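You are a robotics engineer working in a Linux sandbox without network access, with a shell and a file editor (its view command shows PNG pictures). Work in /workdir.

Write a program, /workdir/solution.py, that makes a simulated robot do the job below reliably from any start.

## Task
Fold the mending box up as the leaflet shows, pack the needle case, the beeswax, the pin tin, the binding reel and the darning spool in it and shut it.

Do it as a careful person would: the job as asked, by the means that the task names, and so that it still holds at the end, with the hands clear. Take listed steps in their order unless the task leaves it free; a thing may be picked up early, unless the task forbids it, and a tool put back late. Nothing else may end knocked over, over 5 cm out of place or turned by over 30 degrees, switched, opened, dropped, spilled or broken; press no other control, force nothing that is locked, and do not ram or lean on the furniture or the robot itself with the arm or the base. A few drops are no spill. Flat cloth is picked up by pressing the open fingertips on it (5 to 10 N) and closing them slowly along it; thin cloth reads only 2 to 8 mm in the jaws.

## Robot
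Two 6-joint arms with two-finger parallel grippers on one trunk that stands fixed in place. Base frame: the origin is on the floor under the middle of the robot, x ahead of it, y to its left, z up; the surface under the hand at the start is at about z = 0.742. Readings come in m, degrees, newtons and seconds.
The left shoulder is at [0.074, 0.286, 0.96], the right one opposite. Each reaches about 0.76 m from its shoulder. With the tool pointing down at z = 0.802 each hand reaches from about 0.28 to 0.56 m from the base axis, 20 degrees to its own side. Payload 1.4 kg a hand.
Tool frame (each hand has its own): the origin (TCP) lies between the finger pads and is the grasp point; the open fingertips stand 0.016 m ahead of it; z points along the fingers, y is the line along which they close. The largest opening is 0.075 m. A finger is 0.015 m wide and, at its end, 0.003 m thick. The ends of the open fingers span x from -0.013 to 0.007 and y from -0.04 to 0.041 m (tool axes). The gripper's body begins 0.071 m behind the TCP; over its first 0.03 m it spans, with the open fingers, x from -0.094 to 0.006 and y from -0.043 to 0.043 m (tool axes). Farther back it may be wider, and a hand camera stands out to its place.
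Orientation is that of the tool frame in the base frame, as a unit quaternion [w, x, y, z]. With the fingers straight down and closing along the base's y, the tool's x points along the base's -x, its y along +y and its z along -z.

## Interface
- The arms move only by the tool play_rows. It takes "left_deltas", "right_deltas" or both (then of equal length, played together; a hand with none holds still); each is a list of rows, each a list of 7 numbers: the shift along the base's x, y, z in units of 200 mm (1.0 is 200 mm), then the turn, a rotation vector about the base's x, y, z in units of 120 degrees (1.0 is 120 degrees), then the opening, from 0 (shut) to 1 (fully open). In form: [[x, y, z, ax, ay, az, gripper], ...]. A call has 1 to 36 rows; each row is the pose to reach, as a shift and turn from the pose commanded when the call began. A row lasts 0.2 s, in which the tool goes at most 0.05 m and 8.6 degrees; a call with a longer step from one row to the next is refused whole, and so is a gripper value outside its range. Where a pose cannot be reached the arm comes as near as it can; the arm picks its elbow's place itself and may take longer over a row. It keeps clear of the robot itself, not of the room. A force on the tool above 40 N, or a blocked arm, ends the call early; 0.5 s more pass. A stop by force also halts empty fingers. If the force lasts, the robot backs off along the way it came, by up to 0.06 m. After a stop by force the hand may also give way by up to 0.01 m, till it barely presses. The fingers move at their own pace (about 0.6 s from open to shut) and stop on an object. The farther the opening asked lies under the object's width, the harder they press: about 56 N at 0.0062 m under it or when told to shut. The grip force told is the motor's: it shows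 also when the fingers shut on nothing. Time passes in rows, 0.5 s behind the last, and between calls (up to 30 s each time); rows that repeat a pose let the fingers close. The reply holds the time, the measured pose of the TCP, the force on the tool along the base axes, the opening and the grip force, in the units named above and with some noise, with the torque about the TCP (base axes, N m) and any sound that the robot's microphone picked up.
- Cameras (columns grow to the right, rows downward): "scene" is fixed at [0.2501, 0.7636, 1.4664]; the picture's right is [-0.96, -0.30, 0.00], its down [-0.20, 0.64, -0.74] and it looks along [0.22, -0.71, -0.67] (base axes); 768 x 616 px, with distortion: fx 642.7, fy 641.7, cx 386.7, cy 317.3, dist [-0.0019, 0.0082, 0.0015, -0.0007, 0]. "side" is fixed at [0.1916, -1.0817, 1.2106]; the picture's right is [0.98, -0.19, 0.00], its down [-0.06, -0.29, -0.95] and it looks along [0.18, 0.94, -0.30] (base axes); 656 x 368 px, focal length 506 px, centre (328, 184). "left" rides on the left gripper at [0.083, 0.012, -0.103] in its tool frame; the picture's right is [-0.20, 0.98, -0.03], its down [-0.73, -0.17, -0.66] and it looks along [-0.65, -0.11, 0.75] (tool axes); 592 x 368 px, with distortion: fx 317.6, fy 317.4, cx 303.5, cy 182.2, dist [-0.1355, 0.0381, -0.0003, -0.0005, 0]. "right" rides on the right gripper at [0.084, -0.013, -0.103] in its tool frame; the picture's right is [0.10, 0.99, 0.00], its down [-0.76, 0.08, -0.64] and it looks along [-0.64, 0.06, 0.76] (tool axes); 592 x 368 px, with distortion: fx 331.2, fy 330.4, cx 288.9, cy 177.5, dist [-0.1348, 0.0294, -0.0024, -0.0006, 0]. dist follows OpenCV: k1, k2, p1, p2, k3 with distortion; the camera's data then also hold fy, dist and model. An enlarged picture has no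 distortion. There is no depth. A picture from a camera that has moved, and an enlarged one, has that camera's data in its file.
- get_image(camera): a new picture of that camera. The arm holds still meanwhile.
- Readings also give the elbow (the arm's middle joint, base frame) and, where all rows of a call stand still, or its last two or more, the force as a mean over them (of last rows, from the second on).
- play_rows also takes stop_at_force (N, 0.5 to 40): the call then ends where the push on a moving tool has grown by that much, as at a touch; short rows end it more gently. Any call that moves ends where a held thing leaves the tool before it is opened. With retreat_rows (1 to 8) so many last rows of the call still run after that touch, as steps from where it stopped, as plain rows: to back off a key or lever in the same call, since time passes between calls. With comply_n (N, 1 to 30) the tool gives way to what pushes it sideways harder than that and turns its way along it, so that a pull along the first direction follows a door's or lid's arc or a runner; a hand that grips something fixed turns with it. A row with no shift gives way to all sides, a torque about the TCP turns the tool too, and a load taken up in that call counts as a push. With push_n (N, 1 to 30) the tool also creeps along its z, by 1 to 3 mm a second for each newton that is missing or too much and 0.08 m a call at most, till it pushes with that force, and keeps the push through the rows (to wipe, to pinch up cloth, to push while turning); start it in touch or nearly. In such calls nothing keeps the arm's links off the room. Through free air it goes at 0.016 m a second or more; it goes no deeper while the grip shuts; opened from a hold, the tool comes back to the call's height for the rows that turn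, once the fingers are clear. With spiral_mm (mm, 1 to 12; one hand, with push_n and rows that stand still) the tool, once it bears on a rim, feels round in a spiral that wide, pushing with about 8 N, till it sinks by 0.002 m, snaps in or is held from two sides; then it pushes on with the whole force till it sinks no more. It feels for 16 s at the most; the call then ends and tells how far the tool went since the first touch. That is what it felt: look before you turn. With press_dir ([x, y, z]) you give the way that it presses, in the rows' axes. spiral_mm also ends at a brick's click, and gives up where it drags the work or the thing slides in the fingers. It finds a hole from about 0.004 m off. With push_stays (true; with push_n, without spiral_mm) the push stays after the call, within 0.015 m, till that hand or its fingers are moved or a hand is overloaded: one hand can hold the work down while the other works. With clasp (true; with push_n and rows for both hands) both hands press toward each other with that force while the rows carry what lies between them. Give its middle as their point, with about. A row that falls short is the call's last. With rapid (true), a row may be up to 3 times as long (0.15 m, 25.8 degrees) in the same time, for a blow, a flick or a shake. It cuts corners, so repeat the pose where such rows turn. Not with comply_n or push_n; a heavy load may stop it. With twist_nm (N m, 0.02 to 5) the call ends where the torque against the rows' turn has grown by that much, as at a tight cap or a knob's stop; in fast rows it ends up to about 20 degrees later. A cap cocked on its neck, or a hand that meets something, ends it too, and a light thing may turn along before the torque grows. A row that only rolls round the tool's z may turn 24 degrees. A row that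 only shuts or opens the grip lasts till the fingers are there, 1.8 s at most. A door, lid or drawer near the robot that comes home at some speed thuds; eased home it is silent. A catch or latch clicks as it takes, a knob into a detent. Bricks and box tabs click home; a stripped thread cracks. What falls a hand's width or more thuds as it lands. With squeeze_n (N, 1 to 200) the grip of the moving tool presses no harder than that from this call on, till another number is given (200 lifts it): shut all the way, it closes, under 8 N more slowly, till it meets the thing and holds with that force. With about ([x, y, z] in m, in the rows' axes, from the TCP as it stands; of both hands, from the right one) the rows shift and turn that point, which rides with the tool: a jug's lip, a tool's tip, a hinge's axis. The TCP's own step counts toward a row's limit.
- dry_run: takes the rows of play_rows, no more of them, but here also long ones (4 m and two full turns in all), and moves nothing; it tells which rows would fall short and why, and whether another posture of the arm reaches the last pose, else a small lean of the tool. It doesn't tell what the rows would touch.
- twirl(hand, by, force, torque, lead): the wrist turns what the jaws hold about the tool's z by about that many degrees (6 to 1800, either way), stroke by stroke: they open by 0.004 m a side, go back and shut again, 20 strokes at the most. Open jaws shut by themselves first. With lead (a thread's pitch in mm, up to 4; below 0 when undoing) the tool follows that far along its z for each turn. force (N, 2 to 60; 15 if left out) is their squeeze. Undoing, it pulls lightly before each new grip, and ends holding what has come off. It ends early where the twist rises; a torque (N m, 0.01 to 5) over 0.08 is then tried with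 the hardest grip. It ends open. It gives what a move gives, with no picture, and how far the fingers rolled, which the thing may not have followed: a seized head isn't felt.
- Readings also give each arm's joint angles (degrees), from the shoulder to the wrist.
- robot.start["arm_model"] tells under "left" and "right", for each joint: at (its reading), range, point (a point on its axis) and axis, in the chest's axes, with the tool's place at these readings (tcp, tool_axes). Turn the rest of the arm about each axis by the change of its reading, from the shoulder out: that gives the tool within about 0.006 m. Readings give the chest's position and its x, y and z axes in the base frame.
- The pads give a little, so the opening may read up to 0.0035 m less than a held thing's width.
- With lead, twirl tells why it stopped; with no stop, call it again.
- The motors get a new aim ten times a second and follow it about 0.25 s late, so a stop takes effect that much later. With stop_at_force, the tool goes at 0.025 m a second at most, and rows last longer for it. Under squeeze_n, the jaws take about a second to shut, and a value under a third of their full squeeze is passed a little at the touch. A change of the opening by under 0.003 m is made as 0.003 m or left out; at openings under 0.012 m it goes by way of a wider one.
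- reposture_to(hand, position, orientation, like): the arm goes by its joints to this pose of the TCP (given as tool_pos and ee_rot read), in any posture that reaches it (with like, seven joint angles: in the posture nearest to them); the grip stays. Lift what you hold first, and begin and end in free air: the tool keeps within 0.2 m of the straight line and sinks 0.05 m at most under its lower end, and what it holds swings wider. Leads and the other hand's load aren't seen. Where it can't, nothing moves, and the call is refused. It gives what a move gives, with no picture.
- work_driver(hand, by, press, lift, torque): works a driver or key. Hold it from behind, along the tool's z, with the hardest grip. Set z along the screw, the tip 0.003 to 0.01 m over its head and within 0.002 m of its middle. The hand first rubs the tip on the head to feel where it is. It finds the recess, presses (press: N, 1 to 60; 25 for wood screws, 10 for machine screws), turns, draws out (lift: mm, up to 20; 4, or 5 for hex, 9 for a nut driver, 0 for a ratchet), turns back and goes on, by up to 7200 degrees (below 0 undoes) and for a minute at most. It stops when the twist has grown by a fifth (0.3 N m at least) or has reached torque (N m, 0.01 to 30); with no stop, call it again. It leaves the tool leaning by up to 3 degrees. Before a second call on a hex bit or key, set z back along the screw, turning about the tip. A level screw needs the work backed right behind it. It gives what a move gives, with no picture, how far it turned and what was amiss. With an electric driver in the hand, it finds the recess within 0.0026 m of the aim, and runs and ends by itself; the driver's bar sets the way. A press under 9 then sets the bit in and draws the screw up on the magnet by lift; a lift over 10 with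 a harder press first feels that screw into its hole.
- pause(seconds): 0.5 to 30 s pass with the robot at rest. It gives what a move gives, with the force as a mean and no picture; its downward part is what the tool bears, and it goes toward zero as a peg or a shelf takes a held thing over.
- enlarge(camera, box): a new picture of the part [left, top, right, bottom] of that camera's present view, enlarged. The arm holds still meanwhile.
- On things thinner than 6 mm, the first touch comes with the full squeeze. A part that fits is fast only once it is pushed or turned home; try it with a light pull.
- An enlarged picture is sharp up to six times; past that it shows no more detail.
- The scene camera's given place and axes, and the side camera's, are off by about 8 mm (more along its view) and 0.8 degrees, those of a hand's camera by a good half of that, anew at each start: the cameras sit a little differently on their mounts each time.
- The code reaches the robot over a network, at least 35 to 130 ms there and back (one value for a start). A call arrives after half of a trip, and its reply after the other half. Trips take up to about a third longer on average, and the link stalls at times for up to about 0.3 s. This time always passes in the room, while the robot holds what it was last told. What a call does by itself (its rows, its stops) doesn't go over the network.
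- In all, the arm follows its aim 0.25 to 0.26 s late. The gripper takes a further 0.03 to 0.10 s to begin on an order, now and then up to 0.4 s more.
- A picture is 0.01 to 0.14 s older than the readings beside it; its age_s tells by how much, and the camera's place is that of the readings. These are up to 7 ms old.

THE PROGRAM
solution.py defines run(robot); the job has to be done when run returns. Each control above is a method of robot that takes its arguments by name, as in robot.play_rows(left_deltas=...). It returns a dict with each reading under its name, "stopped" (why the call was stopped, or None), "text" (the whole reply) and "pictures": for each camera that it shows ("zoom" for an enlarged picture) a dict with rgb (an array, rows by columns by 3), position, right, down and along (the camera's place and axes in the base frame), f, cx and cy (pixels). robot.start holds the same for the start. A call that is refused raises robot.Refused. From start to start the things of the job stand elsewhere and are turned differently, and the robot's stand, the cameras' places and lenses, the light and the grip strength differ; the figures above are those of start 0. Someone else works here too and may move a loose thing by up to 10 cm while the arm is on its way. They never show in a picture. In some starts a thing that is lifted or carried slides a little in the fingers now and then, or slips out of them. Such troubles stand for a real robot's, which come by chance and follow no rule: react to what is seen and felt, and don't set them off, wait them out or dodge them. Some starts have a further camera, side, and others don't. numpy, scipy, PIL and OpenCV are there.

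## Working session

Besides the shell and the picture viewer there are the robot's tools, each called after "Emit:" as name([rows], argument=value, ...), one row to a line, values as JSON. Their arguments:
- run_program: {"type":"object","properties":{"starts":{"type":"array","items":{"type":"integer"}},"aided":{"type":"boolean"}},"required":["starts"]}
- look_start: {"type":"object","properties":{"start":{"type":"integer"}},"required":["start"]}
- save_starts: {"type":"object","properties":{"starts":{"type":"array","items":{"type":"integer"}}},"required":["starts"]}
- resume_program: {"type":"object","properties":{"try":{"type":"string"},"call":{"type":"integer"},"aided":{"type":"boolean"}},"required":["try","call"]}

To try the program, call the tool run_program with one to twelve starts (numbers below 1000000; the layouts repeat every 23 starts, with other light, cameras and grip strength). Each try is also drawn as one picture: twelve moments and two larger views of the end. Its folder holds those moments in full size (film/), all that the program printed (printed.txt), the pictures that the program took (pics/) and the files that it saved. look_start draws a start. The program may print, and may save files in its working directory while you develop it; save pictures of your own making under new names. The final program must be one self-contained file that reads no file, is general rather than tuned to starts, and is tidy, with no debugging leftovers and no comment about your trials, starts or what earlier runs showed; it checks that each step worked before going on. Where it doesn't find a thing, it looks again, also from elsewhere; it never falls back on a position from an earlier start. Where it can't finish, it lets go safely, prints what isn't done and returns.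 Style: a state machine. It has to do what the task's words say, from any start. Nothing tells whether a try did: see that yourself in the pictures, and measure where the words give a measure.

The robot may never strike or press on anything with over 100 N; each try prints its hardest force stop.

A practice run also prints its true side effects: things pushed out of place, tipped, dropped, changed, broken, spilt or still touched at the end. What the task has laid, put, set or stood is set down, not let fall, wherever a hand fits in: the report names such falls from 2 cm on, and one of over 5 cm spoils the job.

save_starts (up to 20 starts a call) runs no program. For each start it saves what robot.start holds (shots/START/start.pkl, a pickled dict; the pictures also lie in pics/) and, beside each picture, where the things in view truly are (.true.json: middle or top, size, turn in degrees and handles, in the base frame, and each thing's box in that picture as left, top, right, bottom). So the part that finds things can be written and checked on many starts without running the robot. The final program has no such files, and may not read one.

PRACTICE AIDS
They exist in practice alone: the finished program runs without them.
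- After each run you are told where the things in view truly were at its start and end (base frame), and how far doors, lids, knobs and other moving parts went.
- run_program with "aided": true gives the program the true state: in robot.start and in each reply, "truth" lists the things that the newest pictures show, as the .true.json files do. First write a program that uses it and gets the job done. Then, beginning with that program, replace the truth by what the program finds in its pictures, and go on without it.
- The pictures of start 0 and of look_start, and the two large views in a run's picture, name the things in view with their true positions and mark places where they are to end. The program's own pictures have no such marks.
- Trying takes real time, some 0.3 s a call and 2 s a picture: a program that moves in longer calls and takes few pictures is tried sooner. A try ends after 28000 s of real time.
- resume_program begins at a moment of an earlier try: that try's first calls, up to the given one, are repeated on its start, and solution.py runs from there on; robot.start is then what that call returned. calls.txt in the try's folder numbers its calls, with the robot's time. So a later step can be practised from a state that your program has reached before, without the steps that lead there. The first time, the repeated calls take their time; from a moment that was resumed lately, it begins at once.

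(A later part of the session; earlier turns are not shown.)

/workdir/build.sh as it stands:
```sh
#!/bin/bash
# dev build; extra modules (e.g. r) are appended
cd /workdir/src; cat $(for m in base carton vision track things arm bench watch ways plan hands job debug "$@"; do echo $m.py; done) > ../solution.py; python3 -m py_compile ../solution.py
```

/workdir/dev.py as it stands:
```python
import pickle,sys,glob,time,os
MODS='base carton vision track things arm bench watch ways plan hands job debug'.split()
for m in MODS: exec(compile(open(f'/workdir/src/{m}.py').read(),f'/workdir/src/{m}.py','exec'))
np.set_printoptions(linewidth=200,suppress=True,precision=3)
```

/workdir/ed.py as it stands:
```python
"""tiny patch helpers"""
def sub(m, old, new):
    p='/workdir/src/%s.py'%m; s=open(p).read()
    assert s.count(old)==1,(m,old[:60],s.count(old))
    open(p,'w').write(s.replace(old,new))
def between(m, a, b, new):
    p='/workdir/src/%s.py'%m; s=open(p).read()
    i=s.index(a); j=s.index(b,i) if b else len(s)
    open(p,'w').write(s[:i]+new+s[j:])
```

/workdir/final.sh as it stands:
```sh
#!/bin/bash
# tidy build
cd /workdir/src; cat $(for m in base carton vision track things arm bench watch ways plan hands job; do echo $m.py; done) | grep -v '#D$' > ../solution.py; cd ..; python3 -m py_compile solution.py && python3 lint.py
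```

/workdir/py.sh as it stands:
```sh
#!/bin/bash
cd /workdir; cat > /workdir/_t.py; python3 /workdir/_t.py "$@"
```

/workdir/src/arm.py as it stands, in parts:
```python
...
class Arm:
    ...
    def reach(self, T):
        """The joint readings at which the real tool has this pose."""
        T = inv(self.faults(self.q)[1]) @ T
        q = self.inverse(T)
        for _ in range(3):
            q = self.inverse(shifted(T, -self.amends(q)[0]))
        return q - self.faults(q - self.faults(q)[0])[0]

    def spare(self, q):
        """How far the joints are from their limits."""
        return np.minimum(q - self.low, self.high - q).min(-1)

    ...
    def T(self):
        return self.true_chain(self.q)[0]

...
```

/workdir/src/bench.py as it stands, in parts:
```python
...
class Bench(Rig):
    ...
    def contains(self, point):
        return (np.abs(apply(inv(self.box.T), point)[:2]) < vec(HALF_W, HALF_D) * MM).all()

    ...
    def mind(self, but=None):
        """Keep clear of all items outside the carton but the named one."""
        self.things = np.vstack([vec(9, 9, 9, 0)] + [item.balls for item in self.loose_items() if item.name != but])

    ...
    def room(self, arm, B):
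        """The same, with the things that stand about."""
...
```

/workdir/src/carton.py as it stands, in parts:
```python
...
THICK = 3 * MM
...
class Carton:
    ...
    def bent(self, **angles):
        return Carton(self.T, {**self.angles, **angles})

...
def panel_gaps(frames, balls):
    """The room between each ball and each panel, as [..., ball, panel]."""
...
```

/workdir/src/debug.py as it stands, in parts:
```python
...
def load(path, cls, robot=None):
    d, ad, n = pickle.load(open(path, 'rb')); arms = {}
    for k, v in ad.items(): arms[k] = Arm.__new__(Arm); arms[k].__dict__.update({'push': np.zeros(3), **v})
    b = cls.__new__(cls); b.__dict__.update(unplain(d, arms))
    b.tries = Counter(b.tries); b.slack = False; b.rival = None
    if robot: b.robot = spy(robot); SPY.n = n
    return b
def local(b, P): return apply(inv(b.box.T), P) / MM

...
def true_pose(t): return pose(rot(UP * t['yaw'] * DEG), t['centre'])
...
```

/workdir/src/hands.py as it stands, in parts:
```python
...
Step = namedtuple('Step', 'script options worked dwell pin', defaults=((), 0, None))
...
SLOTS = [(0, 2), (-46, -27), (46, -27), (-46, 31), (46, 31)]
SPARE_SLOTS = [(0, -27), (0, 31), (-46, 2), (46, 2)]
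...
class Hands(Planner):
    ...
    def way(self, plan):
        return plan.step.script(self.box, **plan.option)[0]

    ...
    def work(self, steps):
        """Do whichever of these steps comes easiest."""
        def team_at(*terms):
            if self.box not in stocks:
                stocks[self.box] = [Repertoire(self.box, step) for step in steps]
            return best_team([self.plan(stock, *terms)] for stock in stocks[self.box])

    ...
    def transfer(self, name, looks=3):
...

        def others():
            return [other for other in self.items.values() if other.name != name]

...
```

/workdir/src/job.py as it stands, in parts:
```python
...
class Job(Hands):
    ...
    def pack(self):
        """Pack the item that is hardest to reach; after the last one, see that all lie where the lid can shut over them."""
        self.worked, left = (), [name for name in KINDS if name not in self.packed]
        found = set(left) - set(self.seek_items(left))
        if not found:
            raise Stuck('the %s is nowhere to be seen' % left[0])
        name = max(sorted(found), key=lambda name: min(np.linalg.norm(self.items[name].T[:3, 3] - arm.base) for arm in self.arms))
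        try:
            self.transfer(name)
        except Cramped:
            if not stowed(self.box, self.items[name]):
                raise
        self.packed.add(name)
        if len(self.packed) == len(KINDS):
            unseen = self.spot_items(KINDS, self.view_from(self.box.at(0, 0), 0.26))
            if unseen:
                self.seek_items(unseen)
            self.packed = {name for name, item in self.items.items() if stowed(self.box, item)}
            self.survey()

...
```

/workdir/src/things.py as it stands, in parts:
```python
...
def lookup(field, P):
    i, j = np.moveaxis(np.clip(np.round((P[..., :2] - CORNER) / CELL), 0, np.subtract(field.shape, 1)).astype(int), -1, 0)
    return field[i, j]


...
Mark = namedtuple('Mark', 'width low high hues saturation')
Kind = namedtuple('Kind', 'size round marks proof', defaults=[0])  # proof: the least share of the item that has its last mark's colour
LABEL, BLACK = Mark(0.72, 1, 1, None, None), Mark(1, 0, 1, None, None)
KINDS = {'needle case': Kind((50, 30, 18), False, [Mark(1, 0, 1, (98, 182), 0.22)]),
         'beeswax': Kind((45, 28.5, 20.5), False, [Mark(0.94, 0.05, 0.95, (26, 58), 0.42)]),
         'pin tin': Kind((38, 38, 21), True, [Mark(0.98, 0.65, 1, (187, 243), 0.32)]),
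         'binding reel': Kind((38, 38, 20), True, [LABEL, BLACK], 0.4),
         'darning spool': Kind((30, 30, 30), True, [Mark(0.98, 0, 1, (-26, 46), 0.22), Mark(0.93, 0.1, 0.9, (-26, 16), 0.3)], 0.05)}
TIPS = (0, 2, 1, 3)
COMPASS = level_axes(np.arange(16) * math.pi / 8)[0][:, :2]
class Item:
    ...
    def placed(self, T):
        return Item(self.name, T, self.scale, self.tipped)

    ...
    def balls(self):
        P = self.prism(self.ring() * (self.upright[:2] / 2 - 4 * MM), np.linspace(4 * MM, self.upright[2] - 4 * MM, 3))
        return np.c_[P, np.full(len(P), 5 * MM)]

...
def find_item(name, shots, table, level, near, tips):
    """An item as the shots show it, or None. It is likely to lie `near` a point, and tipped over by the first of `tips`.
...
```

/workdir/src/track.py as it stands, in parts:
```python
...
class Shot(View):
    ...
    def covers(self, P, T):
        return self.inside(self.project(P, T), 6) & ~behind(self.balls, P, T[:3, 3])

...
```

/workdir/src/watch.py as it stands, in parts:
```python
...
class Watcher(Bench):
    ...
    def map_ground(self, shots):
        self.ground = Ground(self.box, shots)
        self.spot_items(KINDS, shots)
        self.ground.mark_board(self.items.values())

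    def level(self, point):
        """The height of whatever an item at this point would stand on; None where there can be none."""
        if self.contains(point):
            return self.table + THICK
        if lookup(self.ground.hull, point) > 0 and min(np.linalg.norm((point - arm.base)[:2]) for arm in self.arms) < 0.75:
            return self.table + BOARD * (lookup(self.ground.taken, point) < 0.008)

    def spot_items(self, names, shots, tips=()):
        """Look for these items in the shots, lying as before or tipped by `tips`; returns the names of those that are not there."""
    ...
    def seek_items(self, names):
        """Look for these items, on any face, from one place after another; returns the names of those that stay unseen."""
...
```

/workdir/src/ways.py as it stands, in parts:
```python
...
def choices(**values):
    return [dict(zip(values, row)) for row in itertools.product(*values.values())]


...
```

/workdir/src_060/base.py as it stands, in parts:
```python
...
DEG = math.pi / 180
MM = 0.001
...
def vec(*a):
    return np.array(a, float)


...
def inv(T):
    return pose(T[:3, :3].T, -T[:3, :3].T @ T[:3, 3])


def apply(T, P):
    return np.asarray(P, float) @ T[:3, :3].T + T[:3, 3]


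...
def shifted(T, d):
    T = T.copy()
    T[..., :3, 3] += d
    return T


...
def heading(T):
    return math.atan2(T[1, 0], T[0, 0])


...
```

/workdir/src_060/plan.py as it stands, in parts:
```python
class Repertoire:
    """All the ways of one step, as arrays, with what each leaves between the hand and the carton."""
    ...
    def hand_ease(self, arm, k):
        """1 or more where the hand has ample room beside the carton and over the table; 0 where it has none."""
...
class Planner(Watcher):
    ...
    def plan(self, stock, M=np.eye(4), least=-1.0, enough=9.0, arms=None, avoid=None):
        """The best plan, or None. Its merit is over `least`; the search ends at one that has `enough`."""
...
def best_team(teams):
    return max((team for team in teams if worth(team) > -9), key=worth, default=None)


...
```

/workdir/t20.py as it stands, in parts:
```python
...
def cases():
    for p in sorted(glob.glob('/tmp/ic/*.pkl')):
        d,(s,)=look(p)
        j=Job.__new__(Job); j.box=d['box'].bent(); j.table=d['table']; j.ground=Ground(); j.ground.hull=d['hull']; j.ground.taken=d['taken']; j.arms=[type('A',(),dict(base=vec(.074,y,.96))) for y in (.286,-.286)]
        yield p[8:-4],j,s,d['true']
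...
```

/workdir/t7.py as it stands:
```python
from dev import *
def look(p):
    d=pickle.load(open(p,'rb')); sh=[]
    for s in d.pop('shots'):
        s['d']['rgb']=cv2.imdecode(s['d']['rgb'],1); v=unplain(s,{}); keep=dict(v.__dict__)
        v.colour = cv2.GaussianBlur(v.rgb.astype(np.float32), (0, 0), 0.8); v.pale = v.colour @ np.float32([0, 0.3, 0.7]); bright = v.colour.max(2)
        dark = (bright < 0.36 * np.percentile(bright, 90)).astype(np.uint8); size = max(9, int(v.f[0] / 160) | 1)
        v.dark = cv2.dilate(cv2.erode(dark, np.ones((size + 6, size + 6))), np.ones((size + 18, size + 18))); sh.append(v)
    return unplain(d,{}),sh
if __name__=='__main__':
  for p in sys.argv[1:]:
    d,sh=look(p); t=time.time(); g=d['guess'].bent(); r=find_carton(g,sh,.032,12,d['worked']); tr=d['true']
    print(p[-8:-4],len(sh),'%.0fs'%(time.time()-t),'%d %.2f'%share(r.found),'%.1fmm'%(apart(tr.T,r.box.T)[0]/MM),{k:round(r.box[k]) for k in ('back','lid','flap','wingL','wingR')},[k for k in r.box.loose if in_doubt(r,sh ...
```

```bash
cd /workdir; export OMP_NUM_THREADS=1; cat > t21.py <<'EOF'
"""replay the first survey's item search on all ground.pkl"""
from t7 import *
import dev
dev.check_item=lambda b,n,i,s:i
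for p in sorted(glob.glob('runs/*/ground.pkl'),reverse=True):
    d,sh=look(p); tr=d['truth']
    if 'mending box' not in tr: continue
    off=d['box'].T@inv(true_pose(tr['mending box'])); t=time.time()
    j=Job.__new__(Job); j.box=d['box'].bent(); j.table=j.box.T[2,3]-THICK/2; j.items={}; j.arms=[type('A',(),dict(base=vec(.074,y,.96))) for y in (.286,-.286)]
    def errs(): return {n[:6]:(round(np.linalg.norm((j.items[n].T[:3,3]-apply(off,tr[n]['centre']))[:2])/MM),j.items[n].note) if n in j.items else None for n in KINDS if n in tr and (n not in j.items or np.linalg.norm((j.items[n].T[:3,3]-apply(off,tr[n]['centre']))[:2])>.009)}
    j.map_ground(sh[:-1]); a=errs(); miss=j.spot_items(KINDS,sh[-1:],TIPS); print(p[5:-11],a,errs(),miss,'%.0fs'%(time.time()-t),flush=True)
EOF
timeout 570 python3 t21.py | grep -v "{} {} \[\]"
```

```text
067_start287 {} {} ['binding reel'] 17s
067_start285 {'needle': (28, '2/1.6 t0'), 'bindin': (10, '1/0.8 t0')} {} [] 10s
067_start282 {'darnin': None} {} [] 21s
067_start281 {} {} ['binding reel'] 17s
067_start280 {'darnin': (18, '1/1.0 t0')} {} ['needle case', 'binding reel'] 38s
067_start276 {'bindin': (589, '1/0.6 t0')} {} [] 15s
061_start257 {} {'needle': (10, '1/1.4 t0')} ['binding reel'] 28s
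061_start256 {} {} ['binding reel'] 16s
059_start252 {} {} ['needle case'] 14s
059_start242 {} {} ['binding reel'] 23s
```

```bash
cd /workdir; export OMP_NUM_THREADS=1; python3 - <<'EOF'
import json,glob
for p in sorted(glob.glob('/workdir/shots/*/pics/*scene.true.json'))[:6]:
    d=json.load(open(p)); d=d if isinstance(d,list) else d.get('things',d)
    print([ (t['name'],t.get('size')) for t in d if t['name'] in ('needle case','beeswax')])
EOF
timeout 500 ./py.sh <<'EOF'
from t20 import *
C=list(cases()); n='needle case'
for size,w in (((50,30,18),1),((50,28,18),1),((51,28,18),1),((50,27,18),1),((50,28,20),1),((50,32,18),1)):
    KINDS[n]=Kind(size,False,[Mark(w,0,1,(98,182),.22)]); R=[]
    for run,j,s,true in C:
        if n in true and s.covers(true[n]+.025*np.c_[COMPASS,np.zeros(16)],s.T).all():
            it=find_item(n,[s],j.table,lambda p:j.level(p) if np.linalg.norm((p-true[n])[:2])<.025 else None,true[n],[0])
            if it: R.append((float(it.note.split('/')[1].split()[0]),it.scale))
    print(size,w,len(R),np.percentile(R,[25,50,75,90],axis=0).T.ravel(),flush=True)
EOF
```

```text
[('needle case', [0.051, 0.031, 0.017]), ('beeswax', [0.046, 0.029, 0.02])]
[('needle case', [0.05, 0.03, 0.018]), ('beeswax', [0.045, 0.028, 0.021])]
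[('needle case', [0.05, 0.03, 0.019]), ('beeswax', [0.047, 0.03, 0.02])]
[('needle case', [0.052, 0.031, 0.018]), ('beeswax', [0.041, 0.026, 0.02])]
[('needle case', [0.046, 0.028, 0.019]), ('beeswax', [0.043, 0.027, 0.02])]
[('needle case', [0.049, 0.029, 0.017]), ('beeswax', [0.044, 0.028, 0.019])]
(50, 30, 18) 1 50 [0.6   0.7   0.8   1.    0.948 0.96  0.967 0.975]
(50, 28, 18) 1 50 [0.425 0.6   0.7   0.81  0.961 0.972 0.98  0.989]
(51, 28, 18) 1 50 [0.525 0.7   0.7   0.91  0.954 0.965 0.973 0.981]
(50, 27, 18) 1 51 [0.45  0.5   0.6   0.8   0.967 0.979 0.986 0.996]
(50, 28, 20) 1 50 [0.5   0.6   0.775 0.91  0.955 0.966 0.974 0.984]
(50, 32, 18) 1 48 [0.8   0.9   1.    1.13  0.937 0.947 0.954 0.961]
```

```bash
cd /workdir; export OMP_NUM_THREADS=1; timeout 500 ./py.sh <<'EOF'
from t20 import *
C=list(cases()); n='needle case'
for size,w,lo,hi in (((50,30,18),.92,0,1),((50,29,18),.92,0,1),((50,29,18),.94,0,1),((50,29,18),.92,.05,.95),((50,29,18),.89,0,1)):
    KINDS[n]=Kind(size,False,[Mark(w,lo,hi,(98,182),.22)]); R=[]
    for run,j,s,true in C:
        if n in true and s.covers(true[n]+.025*np.c_[COMPASS,np.zeros(16)],s.T).all():
            it=find_item(n,[s],j.table,lambda p:j.level(p) if np.linalg.norm((p-true[n])[:2])<.025 else None,true[n],[0])
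            if it: R.append((float(it.note.split('/')[1].split()[0]),it.scale))
    print(size,w,lo,len(R),np.percentile(R,[25,50,75,90],axis=0).T.ravel(),flush=True)
    # sharp views: enlarged fixed shots and close hand shots
    R=[]
    for p in sorted(glob.glob('runs/06[17]*/item_*.pkl')):
        ck=os.path.dirname(p)+'/ck_pack_items.pkl'
        if not os.path.exists(ck): continue
        if ck not in globals().setdefault('J',{}): J[ck]=load(ck,Job)
        j=J[ck]
        if p not in J: J[p]=look(p)[1] if sum(k.startswith(os.path.dirname(p)) for k in J)<3 else []
        t=j.items[n].T[:3,3]
        for s in J[p]:
            it=find_item(n,[s],j.table,lambda p:j.level(p) if np.linalg.norm((p-t)[:2])<.025 else None,t,[0])
            if it: R.append((float(it.note.split('/')[1].split()[0]),it.scale))
    print('    sharp',len(R),np.percentile(R,[25,50,75,90],axis=0).T.ravel(),flush=True)
EOF
```

```text
(50, 30, 18) 0.92 0 51 [0.3   0.4   0.5   0.7   0.984 0.999 1.007 1.015]
    sharp 7 [0.85  0.9   0.95  1.08  0.97  0.971 0.976 0.987]
(50, 29, 18) 0.92 0 52 [0.3   0.4   0.4   0.6   0.987 1.002 1.011 1.016]
    sharp 7 [0.8   0.9   0.9   1.02  0.974 0.975 0.979 0.988]
(50, 29, 18) 0.94 0 51 [0.3   0.4   0.45  0.7   0.986 0.995 1.003 1.012]
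    sharp 7 [0.85  0.9   1.    1.08  0.967 0.969 0.974 0.985]
(50, 29, 18) 0.92 0.05 52 [0.3   0.4   0.425 0.6   0.988 1.    1.011 1.018]
    sharp 7 [0.7   0.8   0.8   0.84  0.989 0.994 0.999 1.   ]
(50, 29, 18) 0.89 0 52 [0.3   0.4   0.5   0.69  0.995 1.005 1.02  1.028]
    sharp 7 [0.75  0.8   0.9   0.98  0.986 0.989 0.993 0.996]
```

```bash
cd /workdir; export OMP_NUM_THREADS=1; ./py.sh <<'EOF'
from ed import *
sub('things','[Mark(1, 0, 1, (98, 182), 0.22)]','[Mark(0.91, 0.05, 0.95, (98, 182), 0.22)]')
EOF
ls /tmp/dry/2/; grep -v "    \. " /tmp/dry/2/log.txt | tail -40 | cut -c1-200; cat dry.py dryall.sh
```

```text
ck_clear_hands.pkl
ck_fold_the.pkl
ck_fold_wings.pkl
ck_lock_front.pkl
ck_pack_items.pkl
ck_press_tabs.pkl
ck_raise_back.pkl
ck_raise_front.pkl
ck_raise_side.pkl
ck_shut_lid.pkl
ck_square_side.pkl
ck_stuck397.pkl
log.txt
[307 679s] place [  0.42   0.4  -89.5 ] 0.56 9.29 0.08
[307 679s] == carrying left panel=sideL along=-40 twist=0 skew=0 flip=-1 1.0
[315 694s] == edge_fold left panel=wingR along=40 skew=-15 flip=1 twist=35 sink=0 angle=100 0.8
[324 714s] == edge_fold left panel=wingR along=40 skew=-30 flip=1 twist=0 sink=0 angle=150 0.76
[334 743s] SAVED pack_items
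[334 743s] == pack needle case left yaw=90 tilt=-42 play=18 yaw=90 tilt=-42 slot=(0, 2) turn=180 0.7 0.86
[340 753s]   grip 30.0 [50. 30. 18.]
[347 767s] == pack binding reel left yaw=180 tilt=-42 play=18 yaw=0 tilt=-42 slot=(-46, 31) turn=300 0.85 0.4
[353 777s]   grip 30.0 [38. 38. 20.]
[360 793s] place [   0.42    0.24 -127.  ] 0.32 10.07 0.05
[360 793s] == carrying left panel=sideL along=-40 twist=0 skew=0 flip=-1 1.0
[368 809s] == pack pin tin right yaw=270 tilt=-30 play=18 yaw=0 tilt=-30 slot=(46, 31) turn=0 0.89 0.48
[374 818s]   grip 30.0 [38. 38. 21.]
[381 838s] place [   0.42    0.24 -149.5 ] 0.59 3.0 0.07
[381 838s] == carrying left panel=sideL along=-40 twist=0 skew=0 flip=-1 1.0
[389 853s] place [   0.42    0.2  -149.5 ] 0.17 2.0 0.06
[389 853s] == carrying left panel=sideL along=-40 twist=0 skew=0 flip=-1 1.0
[397 869s] place [   0.42    0.2  -149.5 ] -0.8 0.0 0.06
[397 869s] STUCK pack the items there is no room for the hands
[397 869s] SAVED stuck397
[397 869s] SAVED clear_hands
[397 869s] place [   0.42    0.2  -149.5 ] -0.8 0.0 0.06
[397 869s] STUCK pack the items there is no room for the hands
[397 869s] SAVED stuck397
[397 869s] place [   0.42    0.2  -149.5 ] -0.8 0.0 0.06
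[397 869s] STUCK pack the items there is no room for the hands
[397 869s] SAVED stuck397
[397 869s] place [   0.42    0.2  -149.5 ] -0.8 0.0 0.06
[397 869s] STUCK pack the items there is no room for the hands
[397 869s] SAVED stuck397
[397 869s] place [   0.42    0.2  -149.5 ] -0.8 0.0 0.06
[397 869s] STUCK pack the items there is no room for the hands
[397 869s] SAVED stuck397
[397 869s] place [   0.42    0.2  -149.5 ] -0.8 0.0 0.06
[397 869s] STUCK pack the items there is no room for the hands
[397 869s] SAVED stuck397
[397 869s] place [   0.42    0.2  -149.5 ] -0.8 0.0 0.06
[397 869s] STUCK pack the items there is no room for the hands
[397 869s] SAVED stuck397
[398 869s] END | TRUE None None None 
from dev import *
import dev,tempfile
exec(open('/workdir/mock.py').read(),dev.__dict__)
class Dry(Job):
    def prepare(s):
        import json
        sh=Shot(s.robot.start['pictures']['scene'],balls=s.all_balls()); tr=json.load(open('/workdir/shots/%d/pics/000_scene.true.json'%s.n)); 
        T={}
        for f in glob.glob('/workdir/shots/%d/pics/*.true.json'%s.n):
            j=json.load(open(f)); T.update({t['name']:t for t in (j if isinstance(j,list) else next(v for v in j.values() if isinstance(v,list)))})
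        s.box=Carton(true_pose(T['mending box'])); s.table=s.box.T[2,3]-THICK/2
        sh.slack=np.repeat((.8*DEG,.02),3); sh.T=sh.swing_onto(s.box,3); sh.T=fit(s.box,[sh]).poses[0]; sh.white=sh.card_colour(s.box)
        s.ground=Ground(s.box,[sh]); s.items={k:Item(k,pose(true_pose(T[k])[:3,:3],(*T[k]['centre'][:2],s.table+BOARD))) for k in KINDS}
        s.ground.mark_board(s.items.values()); s.mind(); s.park(*s.arms); s.ready=True
    def glance(s,*a): pass
    def perform(s,plan): s.last=plan; super().perform(plan)
    def survey(s,*w):
        s.park(*s.arms); p=getattr(s,'last',None); s.last=None
        if not p or not w: return
        f=p.step.script
        if f is ear_fold: s.box=s.box.bent(**{w[0]:89})
        if f is side_fold: s.box=s.box.bent(**{w[0]:43 if p.option['angle']<100 else 86})
        if f is rocking: s.box=s.box.bent(**{w[0]:27 if w[0]=='front' else 37 if p.option['angle']>85 else 31})
        if f is edge_fold: s.box=s.box.bent(**{w[0]:50 if p.option['angle']<120 else 88})
        if f is carrying and w: s.box=s.box.bent(**{w[0]:87})
        if f is seating: s.clicks=2
        if f is rolling: s.clicks=2*(s.n%2); s.box=s.box.bent(top=81,inner=98)
    def seek_items(s,n): s.park(*s.arms); return []
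    def spot_items(s,n,sh,t=()): return []
    def views_of(s,*a): return []
_save=dev.save
def sv(b,n):
    l=b.__dict__.pop('last',None); _save(b,n); b.last=None
dev.save=sv; dev.check_box=lambda *a:None
dev.find_carton=lambda b,*a:Fit(b,[],[dict(good=np.zeros(1),index=np.zeros(1))],{})
for n in map(int,sys.argv[1:] if __name__=="__main__" else []):
    os.makedirs('/tmp/dry/%d'%n,exist_ok=True); os.chdir('/tmp/dry/%d'%n); os.system('rm -f log.txt')
    m=dev.Mock(pickle.load(open('/workdir/shots/%d/start.pkl'%n,'rb'))); m.Refused=KeyboardInterrupt
    b=Dry(spy(m)); b.n=n; m.adopt(b); t=time.time(); b.run()
    L=open('log.txt').read(); print('#',n,'cpu %.0f sim %.0f'%(time.time()-t,m.state['clock']),'moves',L.count('] place'),'min merit',sorted(float(l.split()[-1]) for l in L.splitlines() if '==' in l)[:3],flush=True)
#!/bin/bash
cd /workdir; rm -f /tmp/dry_*.txt; echo ${@:-$(seq 0 22)} | tr ' ' '\n' | xargs -P2 -I{} sh -c 'python3 dry.py {} > /tmp/dry_{}.txt 2>&1'
cat /tmp/dry_*.txt | grep -v "^The box\|^Not done" | cut -c1-150
```

```bash
cd /workdir; export OMP_NUM_THREADS=1; grep -n "^def picking" -A62 src/ways.py | cut -d- -f2- | head -75; ./py.sh <<'EOF'
from dev import *
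import dev
j=load('/tmp/dry/2/ck_stuck397.pkl',Job)
for n,i in j.items.items(): print(n,i.T[:3,3],round(heading(i.T)/DEG),local(j,i.T[:3,3]) if j.contains(i.T[:3,3]) else [round(np.linalg.norm((i.T[:3,3]-a.base)[:2]),3) for a in j.arms])
print(j.packed)
for name in KINDS:
  if name in j.packed: continue
  item=j.items[name]; j.mind(but=name); others=[o for o in j.items.values() if o is not item]
  for tilt,yaws in itertools.product((0,15,-15,30,-30,42,-42,55,-55),[range(0,360,15)] if item.round else [(0,180),(90,270)]):
    pick=Repertoire(j.box,Step(picking,choices(item=[item],yaw=yaws,tilt=[tilt],play=(18,10),others=[others])))
    r=[j.plan(pick,arms=[a]) for a in j.arms]
    if any(r):
      st=Repertoire(j.box,Step(stowing,choices(item=[item],yaw=yaws[:1],tilt=[tilt],slot=SLOTS+SPARE_SLOTS,turn=range(0,360,30),others=[others])))
      print(name,tilt,yaws,[p and round(p.merit,2) for p in r],len(st.ways),[(st.options[k]['slot'],st.options[k]['turn'],round(st.cost[k],2),round(st.hand_ease(j.arms[1],k),2)) for k in range(len(st.ways)) if st.hand_ease(j.arms[1],k)>.25])
EOF
grep -h "== pack" runs/0[56]*_start{209,232,278}/log.txt | cut -c1-150
```

```text
343:def picking(box, item, yaw, tilt, play, others):
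    way = round_item(box, item, yaw, tilt, item.size[int(yaw % 180 == 0)] + play * MM)
    cost = (18 - play) / 30 + abs(tilt) / 300 + 0.15 * (yaw % 180 != 0 and not item.round)
    return way + [way[0]._replace(phase='lift', gap=0.0)], cost + crowding(finger_balls(way[-1]), others) / 2


def stowed(box, item):
    """Whether an item stands on the carton's floor, out of the way of the wings and the flap."""
    return (np.abs(apply(inv(box.T), item.balls[:, :3])[:, :2] - (0, 4 * MM)) < (0.08, 0.064)).all()


def stowing(box, item, yaw, tilt, slot, turn, others):
    item = item.placed(box.T @ pose(rot(UP * turn * DEG), vec(*slot, 1.5) * MM))
    way = round_item(box, item, yaw, tilt, item.size[int(yaw % 180 == 0)] + 8 * MM)
    cost = abs(tilt) / 300 + 0.1 * (turn % 180 != 0 and not item.round)
    return way + [way[0]._replace(phase='leave')], cost + crowding(np.vstack([item.balls, finger_balls(way[-1])]), others)


def resting(angle):
    """The angle that a crease springs back to after it was bent this far."""
    return np.interp(angle, (15, 47, 87, 108, 137, 170), (0, 19, 43, 55, 76, 111))
needle case [0.421 0.198 0.748] 30 [-0.   2.   1.5]
beeswax [ 0.478 -0.058  0.755] -92 [np.float64(0.55), np.float64(0.483)]
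pin tin [0.396 0.15  0.748] -150 [46.  31.   1.5]
binding reel [0.475 0.197 0.748] 150 [-46.   31.    1.5]
darning spool [ 0.475 -0.13   0.755] 173 [np.float64(0.598), np.float64(0.448)]
{'needle case', 'binding reel', 'pin tin'}
beeswax 15 (0, 180) [None, np.float64(0.22)] 8 []
beeswax 30 (0, 180) [None, np.float64(0.27)] 6 []
beeswax 42 (0, 180) [None, np.float64(0.26)] 6 []
beeswax -42 (0, 180) [None, np.float64(0.26)] 8 [((-46, -27), 270, np.float64(0.82), np.float64(0.27)), ((46, -27), 270, np.float64(0.82), np.float64(0.27))]
darning spool 0 range(0, 360, 15) [None, np.float64(0.96)] 22 [((-46, -27), 0, np.float64(0.0), np.float64(1.15)), ((-46, -27), 90, np.float64(0.48), np.float64(0.91)), ((-46, -27), 180, np.float64(0.42), np.float64(1.16)), ((-46, -27), 210, np.float64(0.01), np.float64(1.45)), ((-46, -27), 240, np.float64(0.02), np.float64(1.8)), ((-46, -27), 270, np.float64(0.98), np.float64(1.5)), ((-46, -27), 300, np.float64(0.69), np.float64(1.11)), ((-46, -27), 330, np.float64(0.89), np.float64(1.13)), ((46, -27), 0, np.float64(0.42), np.float64(1.16)), ((46, -27), 90, np.float64(0.48), np.float64(0.91)), ((46, -27), 180, np.float64(0.0), np.float64(1.14)), ((46, -27), 210, np.float64(0.89), np.float64(1.13)), ((46, -27), 240, np.float64(0.69), np.float64(1.11)), ((46, -27), 270, np.float64(0.98), np.float64(1.46)), ((46, -27), 300, np.float64(0.02), np.float64(1.76)), ((46, -27), 330, np.float64(0.03), np.float64(1.45))]
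darning spool 15 range(0, 360, 15) [None, np.float64(0.93)] 20 [((-46, -27), 180, np.float64(0.88), np.float64(0.36)), ((-46, -27), 210, np.float64(0.33), np.float64(1.7)), ((-46, -27), 240, np.float64(0.45), np.float64(0.84)), ((46, -27), 0, np.float64(0.88), np.float64(0.36)), ((46, -27), 300, np.float64(0.45), np.float64(0.85)), ((46, -27), 330, np.float64(0.36), np.float64(1.7))]
darning spool -15 range(0, 360, 15) [None, np.float64(0.75)] 24 [((-46, -27), 0, np.float64(0.05), np.float64(1.22)), ((-46, -27), 30, np.float64(0.06), np.float64(1.6)), ((-46, -27), 60, np.float64(0.07), np.float64(1.83)), ((-46, -27), 90, np.float64(0.57), np.float64(1.56)), ((-46, -27), 120, np.float64(0.86), np.float64(1.52)), ((-46, -27), 150, np.float64(0.99), np.float64(1.6)), ((-46, -27), 180, np.float64(0.06), np.float64(1.22)), ((-46, -27), 210, np.float64(0.06), np.float64(1.19)), ((-46, -27), 240, np.float64(0.07), np.float64(1.52)), ((-46, -27), 270, np.float64(0.74), np.float64(1.56)), ((-46, -27), 300, np.float64(0.72), np.float64(1.53)), ((-46, -27), 330, np.float64(0.94), np.float64(1.19)), ((46, -27), 0, np.float64(0.06), np.float64(1.22)), ((46, -27), 30, np.float64(0.99), np.float64(1.6)), ((46, -27), 60, np.float64(0.86), np.float64(1.49)), ((46, -27), 90, np.float64(0.57), np.float64(1.52)), ((46, -27), 120, np.float64(0.07), np.float64(1.83)), ((46, -27), 150, np.float64(0.06), np.float64(1.6)), ((46, -27), 180, np.float64(0.05), np.float64(1.22)), ((46, -27), 210, np.float64(0.94), np.float64(1.19)), ((46, -27), 240, np.float64(0.72), np.float64(1.53)), ((46, -27), 270, np.float64(0.74), np.float64(1.52)), ((46, -27), 300, np.float64(0.07), np.float64(1.49)), ((46, -27), 330, np.float64(0.06), np.float64(1.19))]
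darning spool 30 range(0, 360, 15) [None, np.float64(0.88)] 12 [((-46, -27), 210, np.float64(0.83), np.float64(0.53)), ((46, -27), 330, np.float64(0.83), np.float64(0.52))]
darning spool -30 range(0, 360, 15) [np.float64(0.85), np.float64(0.7)] 22 [((-46, -27), 0, np.float64(0.14), np.float64(0.97)), ((-46, -27), 30, np.float64(0.11), np.float64(1.44)), ((-46, -27), 60, np.float64(0.12), np.float64(2.18)), ((-46, -27), 90, np.float64(0.78), np.float64(1.31)), ((-46, -27), 120, np.float64(0.9), np.float64(1.01)), ((-46, -27), 150, np.float64(0.96), np.float64(1.09)), ((-46, -27), 180, np.float64(0.1), np.float64(0.97)), ((-46, -27), 210, np.float64(0.11), np.float64(0.66)), ((-46, -27), 240, np.float64(0.12), np.float64(0.78)), ((-46, -27), 270, np.float64(0.64), np.float64(1.31)), ((-46, -27), 300, np.float64(0.82), np.float64(0.78)), ((46, -27), 0, np.float64(0.1), np.float64(0.97)), ((46, -27), 30, np.float64(0.96), np.float64(1.06)), ((46, -27), 60, np.float64(0.9), np.float64(0.98)), ((46, -27), 90, np.float64(0.78), np.float64(1.28)), ((46, -27), 120, np.float64(0.12), np.float64(1.79)), ((46, -27), 150, np.float64(0.11), np.float64(1.35)), ((46, -27), 180, np.float64(0.14), np.float64(0.97)), ((46, -27), 240, np.float64(0.82), np.float64(0.78)), ((46, -27), 270, np.float64(0.64), np.float64(1.28)), ((46, -27), 300, np.float64(0.12), np.float64(0.78)), ((46, -27), 330, np.float64(0.11), np.float64(0.66))]
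darning spool 42 range(0, 360, 15) [None, np.float64(0.48)] 10 []
darning spool -42 range(0, 360, 15) [np.float64(0.77), np.float64(0.66)] 20 [((-46, -27), 120, np.float64(0.95), np.float64(0.43)), ((-46, -27), 150, np.float64(0.97), np.float64(0.42)), ((-46, -27), 180, np.float64(0.14), np.float64(0.58)), ((-46, -27), 270, np.float64(0.68), np.float64(0.43)), ((46, -27), 0, np.float64(0.14), np.float64(0.58)), ((46, -27), 30, np.float64(0.97), np.float64(0.34)), ((46, -27), 120, np.float64(0.16), np.float64(0.35)), ((46, -27), 270, np.float64(0.68), np.float64(0.43))]
[875 1464s] == pack needle case left yaw=90 tilt=-42 play=18 yaw=90 tilt=-42 slot=(0, 2) turn=270 0.68 0.76
[914 1523s] == pack binding reel right yaw=270 tilt=-30 play=18 yaw=0 tilt=-30 slot=(46, -27) turn=0 0.86 0.78
[933 1557s] == pack pin tin right yaw=240 tilt=-42 play=18 yaw=0 tilt=-42 slot=(46, 31) turn=0 0.81 0.37
[961 1596s] == pack beeswax left yaw=90 tilt=-30 play=18 yaw=90 tilt=-30 slot=(-46, 31) turn=240 0.72 0.8
[983 1631s] == pack darning spool left yaw=135 tilt=-30 play=18 yaw=0 tilt=-30 slot=(-46, -27) turn=0 0.76 0.86
[888 1670s] == pack needle case right yaw=180 tilt=-30 play=18 yaw=0 tilt=-30 slot=(0, 2) turn=0 0.87 0.9
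[909 1704s] == pack binding reel right yaw=90 tilt=0 play=18 yaw=0 tilt=0 slot=(46, -27) turn=330 0.98 0.68
[931 1741s] == pack pin tin right yaw=285 tilt=0 play=18 yaw=0 tilt=0 slot=(46, 31) turn=30 0.92 0.61
[957 1785s] == pack beeswax right yaw=90 tilt=-30 play=18 yaw=90 tilt=-30 slot=(-46, -27) turn=300 0.69 0.8
[979 1825s] == pack darning spool right yaw=300 tilt=-30 play=18 yaw=0 tilt=-30 slot=(-46, 31) turn=300 0.85 0.88
[727 1233s] == pack needle case left yaw=90 tilt=-42 play=18 yaw=90 tilt=-42 slot=(0, 2) turn=180 0.69 0.86
[754 1276s] == pack binding reel left yaw=135 tilt=-42 play=18 yaw=0 tilt=-42 slot=(-46, 31) turn=300 0.86 0.52
[758 1284s] == pack binding reel left yaw=135 tilt=-42 play=18 yaw=0 tilt=-42 slot=(-46, 31) turn=300 0.83 0.52
[760 1287s] == pack binding reel left yaw=180 tilt=-30 play=18 yaw=0 tilt=-30 slot=(46, -27) turn=270 0.79 0.56
[767 1295s] == pack binding reel left yaw=105 tilt=-42 play=18 yaw=0 tilt=-42 slot=(-46, 31) turn=300 0.84 0.4
[808 1363s] == pack pin tin right yaw=120 tilt=-30 play=18 yaw=0 tilt=-30 slot=(46, -27) turn=270 0.84 0.53
[833 1400s] == pack beeswax left yaw=90 tilt=-30 play=18 yaw=90 tilt=-30 slot=(46, 31) turn=150 0.69 0.69
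[855 1436s] == pack darning spool left yaw=120 tilt=-30 play=18 yaw=0 tilt=-30 slot=(-46, -27) turn=180 0.86 0.9
[770 1294s] == pack needle case left yaw=90 tilt=-42 play=18 yaw=90 tilt=-42 slot=(0, 2) turn=180 0.65 0.86
[814 1368s] == pack binding reel right yaw=270 tilt=-30 play=18 yaw=0 tilt=-30 slot=(46, 31) turn=0 0.87 0.57
[838 1404s] == pack pin tin right yaw=120 tilt=-30 play=18 yaw=0 tilt=-30 slot=(46, -27) turn=270 0.82 0.54
[863 1444s] == pack beeswax left yaw=90 tilt=-30 play=18 yaw=90 tilt=-30 slot=(-46, 31) turn=240 0.69 0.8
[889 1484s] == pack darning spool left yaw=90 tilt=-42 play=18 yaw=0 tilt=-42 slot=(-46, -27) turn=180 0.78 0.49
```

```bash
cd /workdir; export OMP_NUM_THREADS=1; ./py.sh <<'EOF'
from ed import *
sub('job','''        name = max(sorted(found), key=lambda name: min(np.linalg.norm(self.items[name].T[:3, 3] - arm.base) for arm in self.arms))
''','''        found = sorted(found, key=lambda name: -min(np.linalg.norm(self.items[name].T[:3, 3] - arm.base) for arm in self.arms))
        name = found[self.setbacks // 3 % len(found)]  # Where one item keeps giving trouble, a neighbour may be in the way.
''')
EOF
./build.sh; time ./dryall.sh 2; grep -v "    \. " /tmp/dry/2/log.txt | sed -n '/SAVED pack/,$p' | cut -c1-200; sed -n 318,345p src/ways.py
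```

```text
Trouble in trying to pack the items: there is no room for the hands.
# 2 cpu 193 sim 896 moves 19 min merit [0.31, 0.33, 0.33]
[334 743s] SAVED pack_items
[334 743s] == pack needle case left yaw=90 tilt=-42 play=18 yaw=90 tilt=-42 slot=(0, 2) turn=180 0.7 0.86
[340 753s]   grip 30.0 [50. 30. 18.]
[347 767s] == pack binding reel left yaw=180 tilt=-42 play=18 yaw=0 tilt=-42 slot=(-46, 31) turn=300 0.85 0.4
[353 777s]   grip 30.0 [38. 38. 20.]
[360 793s] place [   0.42    0.24 -127.  ] 0.32 10.07 0.05
[360 793s] == carrying left panel=sideL along=-40 angle=0 skew=0 flip=-1 1.0
[368 809s] == pack pin tin right yaw=270 tilt=-30 play=18 yaw=0 tilt=-30 slot=(46, 31) turn=0 0.89 0.48
[374 818s]   grip 30.0 [38. 38. 21.]
[381 838s] place [   0.42    0.24 -149.5 ] 0.59 3.0 0.07
[381 838s] == carrying left panel=sideL along=-40 angle=0 skew=0 flip=-1 1.0
[389 853s] place [   0.42    0.2  -149.5 ] 0.17 2.0 0.06
[389 853s] == carrying left panel=sideL along=-40 angle=0 skew=0 flip=-1 1.0
[397 869s] place [   0.42    0.2  -149.5 ] -0.8 0.0 0.06
[397 869s] STUCK pack the items there is no room for the hands
[397 869s] SAVED stuck397
[397 869s] SAVED clear_hands
[397 869s] place [   0.42    0.2  -149.5 ] -0.8 0.0 0.06
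[397 869s] STUCK pack the items there is no room for the hands
[397 869s] SAVED stuck397
[397 869s] place [   0.42    0.2  -149.5 ] -0.8 0.0 0.06
[397 869s] STUCK pack the items there is no room for the hands
[397 869s] SAVED stuck397
[397 869s] == pack darning spool right yaw=345 tilt=-30 play=18 yaw=0 tilt=-30 slot=(46, -27) turn=0 0.85 0.77
[403 877s]   grip 30.0 [30. 30. 30.]
[410 896s] place [   0.42    0.2  -149.5 ] -0.8 0.0 0.06
[410 896s] STUCK pack the items there is no room for the hands
[410 896s] SAVED stuck410
[410 896s] place [   0.42    0.2  -149.5 ] -0.8 0.0 0.06
[410 896s] STUCK pack the items there is no room for the hands
[410 896s] SAVED stuck410
[410 896s] place [   0.42    0.2  -149.5 ] -0.8 0.0 0.06
[410 896s] STUCK pack the items there is no room for the hands
[410 896s] SAVED stuck410
[410 896s] place [   0.42    0.2  -149.5 ] -0.8 0.0 0.06
[410 896s] STUCK pack the items there is no room for the hands
[410 896s] SAVED stuck410
[411 896s] END | TRUE None None None 
    way += [at('free', 79, 97, 100, lower, (0, 2)) for lower in ((145, 17), (152, 8), (152, -4))]
    way += [at('shut', 90, 90, 100, (151, -4), (0, 4)), at('press', 90, 90, 100, (151, -4), (0, 12))]
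    eased = way[-1]._replace(phase='ease', push=np.zeros(3))
    return way + [eased, eased._replace(phase='leave', T=shifted(eased.T, 0.05 * UP))], abs(x) / 150 + abs(skew) / 150


def round_item(box, item, yaw, tilt, gap):
    """Stations that come down to an item from above the walls."""
    R = item.T[:3, :3] @ aimed(-UP, level_axes(yaw * DEG)[0]) @ rot(vec(0, tilt * DEG, 0))
    T = tip_at(R, item.T[:3, 3] + UP * item.size[2] / 2 + 2 * MM * R[:, 0])
    T = backed(T, (blade(T, 0)[:, 2].min() - item.T[2, 3] - 4.5 * MM) / R[2, 2])
    return [Station('over', shifted(T, UP * (box.T[2, 3] + 0.064 - item.T[2, 3])), gap, box),
            Station('near', shifted(T, UP * item.size[2]), gap, box), Station('meet', T, gap, box, ['floor'])]


def crowding(balls, others):
    """A cost that grows from 0 to 1 as the room between the balls and the other items shrinks from 10 mm to 1 mm."""
    return max([(0.01 - ball_gap(balls, other.balls)) / 0.009 for other in others] + [0])


def finger_balls(station):
    P = blade(station.T, station.gap)[::5]
    return np.c_[P, 0 * P[:, 0]]


def picking(box, item, yaw, tilt, play, others):
    way = round_item(box, item, yaw, tilt, item.size[int(yaw % 180 == 0)] + play * MM)
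    cost = (18 - play) / 30 + abs(tilt) / 300 + 0.15 * (yaw % 180 != 0 and not item.round)
real	3m13.739s
user	3m9.191s
sys	0m3.715s
```

```bash
cd /workdir; export OMP_NUM_THREADS=1; ./py.sh <<'EOF'
from dev import *
import dev
j=load('/tmp/dry/2/ck_stuck410.pkl',Job); name='beeswax'; j.setbacks=0
item=j.items[name]; j.mind(but=name); others=[o for o in j.items.values() if o is not item]
print(lookup(j.ground.tall,item.T[:3,3]))
for tilt,yaw in itertools.product((0,15,-15,30,-30,42,-42,50,-50),(0,90,180,270)):
    st=Repertoire(j.box,Step(picking,choices(item=[item],yaw=[yaw],tilt=[tilt],play=(18,),others=[others])))
    for a in j.arms:
        q=a.reach(st.T[0]); sp=a.spare(q).min()/DEG
        if sp>-6: B=a.balls(q,st.gap[0]); print(a.side,tilt,yaw,'spare %.0f hand %.2f room %.3f'%(sp,st.hand_ease(a,0),j.room(a,B).min()),np.round(q[[0,2]]/DEG).tolist())
print(j.arms[0].low/DEG,j.arms[0].high/DEG)
k=load('runs/067_start278/ck_pack_items.pkl',Job); print(k.items[name].T[:3,3],heading(k.items[name].T)/DEG)
EOF
```

```text
0.4114608122288197
right 0 0 spare 12 hand -2.50 room 0.029 [[34.0, 63.0, 43.0, 74.0, 89.0, -54.0], [34.0, 66.0, 50.0, 64.0, 89.0, -54.0]]
right 0 180 spare -1 hand -0.12 room 0.029 [[26.0, 49.0, 70.0, 62.0, 90.0, 118.0], [26.0, 53.0, 74.0, 52.0, 90.0, 118.0]]
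right 0 270 spare 2 hand -2.40 room 0.029 [[28.0, 70.0, 29.0, 81.0, 90.0, 30.0], [28.0, 71.0, 40.0, 69.0, 90.0, 30.0]]
left 15 0 spare -5 hand -3.00 room 0.030 [[33.0, 58.0, 56.0, 58.0, 77.0, 122.0], [33.0, 62.0, 61.0, 49.0, 77.0, 122.0]]
right 15 180 spare 3 hand 1.13 room 0.030 [[21.0, 44.0, 82.0, 48.0, 76.0, 113.0], [21.0, 50.0, 86.0, 39.0, 76.0, 113.0]]
right -15 0 spare 30 hand -3.00 room 0.030 [[29.0, 50.0, 65.0, 56.0, 77.0, -58.0], [29.0, 55.0, 70.0, 47.0, 77.0, -58.0]]
right -15 270 spare 37 hand -3.00 room 0.030 [[30.0, 48.0, 69.0, 50.0, 98.0, 32.0], [30.0, 53.0, 74.0, 40.0, 98.0, 32.0]]
left 30 0 spare -4 hand -3.00 room 0.030 [[29.0, 53.0, 73.0, 39.0, 63.0, 120.0], [29.0, 59.0, 75.0, 31.0, 63.0, 120.0]]
right 30 180 spare 6 hand 2.23 room 0.030 [[16.0, 43.0, 91.0, 36.0, 61.0, 110.0], [16.0, 50.0, 93.0, 27.0, 61.0, 110.0]]
right -30 0 spare 44 hand -1.73 room 0.030 [[24.0, 43.0, 80.0, 42.0, 63.0, -60.0], [24.0, 49.0, 84.0, 33.0, 63.0, -60.0]]
left -30 180 spare 24 hand -2.92 room 0.030 [[36.0, 59.0, 51.0, 52.0, 65.0, -52.0], [36.0, 62.0, 57.0, 42.0, 65.0, -52.0]]
left -30 270 spare 34 hand -3.00 room 0.030 [[44.0, 54.0, 61.0, 42.0, 109.0, 38.0], [44.0, 58.0, 66.0, 32.0, 109.0, 39.0]]
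right -30 270 spare 61 hand -3.00 room 0.030 [[34.0, 37.0, 92.0, 26.0, 107.0, 32.0], [34.0, 43.0, 95.0, 16.0, 107.0, 32.0]]
left 42 0 spare -5 hand -3.00 room 0.030 [[26.0, 52.0, 82.0, 25.0, 52.0, 121.0], [26.0, 59.0, 82.0, 18.0, 52.0, 121.0]]
right 42 180 spare 7 hand 0.62 room 0.025 [[12.0, 44.0, 96.0, 27.0, 49.0, 109.0], [13.0, 53.0, 96.0, 18.0, 49.0, 109.0]]
right -42 0 spare 39 hand 0.40 room 0.030 [[20.0, 40.0, 89.0, 32.0, 51.0, -61.0], [20.0, 47.0, 92.0, 22.0, 51.0, -61.0]]
left -42 180 spare 42 hand -3.00 room 0.030 [[32.0, 52.0, 69.0, 35.0, 54.0, -51.0], [32.0, 57.0, 72.0, 26.0, 54.0, -51.0]]
left -42 270 spare 50 hand -3.00 room 0.030 [[47.0, 46.0, 80.0, 21.0, 118.0, 37.0], [47.0, 52.0, 83.0, 12.0, 118.0, 37.0]]
right -42 270 spare 54 hand -3.00 room 0.030 [[37.0, 31.0, 106.0, 7.0, 114.0, 31.0], [37.0, 39.0, 109.0, -4.0, 114.0, 31.0]]
right 50 180 spare 7 hand -0.63 room 0.010 [[11.0, 47.0, 98.0, 20.0, 41.0, 109.0], [11.0, 55.0, 98.0, 12.0, 41.0, 109.0]]
right -50 0 spare 31 hand 0.89 room 0.028 [[17.0, 39.0, 94.0, 25.0, 43.0, -61.0], [17.0, 46.0, 96.0, 15.0, 43.0, -61.0]]
left -50 180 spare 35 hand -3.00 room 0.030 [[30.0, 49.0, 77.0, 23.0, 47.0, -50.0], [30.0, 55.0, 80.0, 15.0, 47.0, -50.0]]
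left -50 270 spare 44 hand -2.79 room 0.030 [[49.0, 43.0, 90.0, 8.0, 124.0, 35.0], [49.0, 50.0, 91.0, -1.0, 124.0, 35.0]]
right -50 270 spare 48 hand -2.79 room 0.030 [[39.0, 30.0, 114.0, -7.0, 120.0, 29.0], [39.0, 39.0, 116.0, -17.0, 120.0, 29.0]]
[-146.5  -86.5   27.   -86.5   12.  -116.5] [171.5 116.5 173.5  86.5 168.  116.5]
[ 0.48  -0.056  0.752] 86.17161908402798
```

```bash
cd /workdir; export OMP_NUM_THREADS=1; ./py.sh <<'EOF'
from ed import *
between('hands','''        def team_at(*terms):
            if self.box not in stocks:
                stocks[self.box] = []''','''        def others():''','''        def pairs(box):
            for tilt, yaws in itertools.product((0, 15, -15, 30, -30, 42, -42), [range(0, 360, 15)] if item.round else [(0, 180), (90, 270)]):
                pick = Repertoire(box, Step(picking, choices(item=[item], yaw=yaws, tilt=[tilt], play=(18, 10), others=[others()])))
                picks = list(filter(None, (self.plan(pick, arms=[arm]) for arm in self.arms)))
                options = choices(item=[item], yaw=yaws[:1], tilt=[tilt], slot=slots, turn=range(0, 360, 30), others=[others()])
                yield from itertools.product(picks, [Repertoire(self.box, Step(stowing, options))] if picks else [])

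        def team_at(M, least, enough):
            """For another place than the present one, the picks are planned as if the carton were gone, and it has to keep clear of them."""
            stays = np.allclose(M, np.eye(4))
            if (self.box, stays) not in stocks:
                stocks[self.box, stays] = list(pairs(self.box if stays else self.box.placed(shifted(self.box.T, (9, 0, 0)))))
            return best_team([pick, self.plan(stock, M, least, enough, [pick.arm])] for pick, stock in stocks[self.box, stays]
                             if pick.merit > least and (stays or panel_gaps(M @ self.box.stack, pick.swept).min() > 0.025))

''')
sub('job','''        found = set(left) - set(self.seek_items(left))
''','''        found = set(left) - set(self.seek_items(left)) or set(left) & set(self.items)  # The lid may hide one that was seen before.
''')
EOF
./build.sh; time ./dryall.sh 2; grep -v "    \. " /tmp/dry/2/log.txt | sed -n '/SAVED pack/,$p' | cut -c1-200; awk 'length>140 && !/#D$/ {print FILENAME": "FNR}' src/{base,carton,vision,track,things,arm,bench,watch,ways,plan,hands,job}.py
```

```text
# 2 cpu 86 sim 983 moves 11 min merit [0.31, 0.33, 0.33]
[334 743s] SAVED pack_items
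[334 743s] == pack needle case left yaw=90 tilt=-42 play=18 yaw=90 tilt=-42 slot=(0, 2) turn=180 0.7 0.86
[340 753s]   grip 30.0 [50. 30. 18.]
[347 767s] == pack binding reel left yaw=180 tilt=-42 play=18 yaw=0 tilt=-42 slot=(-46, 31) turn=300 0.85 0.4
[353 777s]   grip 30.0 [38. 38. 20.]
[360 793s] place [   0.42    0.24 -127.  ] 0.32 10.07 0.05
[360 793s] == carrying left panel=sideL along=-40 angle=0 skew=0 flip=-1 1.0
[368 809s] == pack pin tin right yaw=270 tilt=-30 play=18 yaw=0 tilt=-30 slot=(46, 31) turn=0 0.89 0.48
[374 818s]   grip 30.0 [38. 38. 21.]
[381 838s] place [   0.42    0.28 -149.5 ] 0.58 3.83 0.07
[381 838s] == carrying left panel=sideL along=-40 angle=0 skew=0 flip=-1 1.0
[389 853s] == pack beeswax left yaw=270 tilt=-30 play=18 yaw=90 tilt=-30 slot=(-46, -27) turn=330 0.74 0.64
[395 864s]   grip 30.0 [45.  28.5 20.5]
[402 879s] == pack darning spool left yaw=315 tilt=-30 play=18 yaw=0 tilt=-30 slot=(46, -27) turn=0 0.89 0.87
[408 889s]   grip 30.0 [30. 30. 30.]
[417 910s] SAVED shut_lid
[417 910s] == steadying left depth=10 skew=0 flip=-1 1.0
[420 916s] == lid_push right x=0 tilt=52 bearing=120 roll=-30 0.8
[433 941s] == tucking left x=0 skew=0 flip=-1 1.0
[454 983s] END | TRUE None None None 
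src/hands.py: 192
src/hands.py: 199
real	1m25.971s
user	1m23.396s
sys	0m2.470s
```

```bash
cd /workdir; export OMP_NUM_THREADS=1; ./py.sh <<'EOF'
from ed import *
sub('hands','''            for tilt, yaws in itertools.product((0, 15, -15, 30, -30, 42, -42), [range(0, 360, 15)] if item.round else [(0, 180), (90, 270)]):
''','''            grips = [range(0, 360, 15)] if item.round else [(0, 180), (90, 270)]
            for tilt, yaws in itertools.product((0, 15, -15, 30, -30, 42, -42), grips):
''')
sub('hands','''"""For another place than the present one, the picks are planned as if the carton were gone, and it has to keep clear of them."""''',
'''"""For a new place the picks are planned as if the carton were gone, and it has to keep clear of them."""''')
EOF
./final.sh; ./build.sh; ./dryall.sh 0 1 $(seq 3 22)
```

```text
2463 lines; longest 140 ; >140: 0
WORD start  1531 start = P[(P @ (R[:, 2] + ahead / 3)).argmax()]
WORD start  1532 P = P[(start - P) @ inward < depth] - start
WORD start  1533 return pose(R, edge + depth * inward - start - (P @ ahead).max() * ahead)
WORD start  1909 node = start = np.unravel_index(np.linalg.norm((PLACES - here) / (0.02, 0.02, 7.5), axis=3).argmin()
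Still running in the background as job /tmp/bash_jobs.1000/e9039534709a (pid 19739).
```

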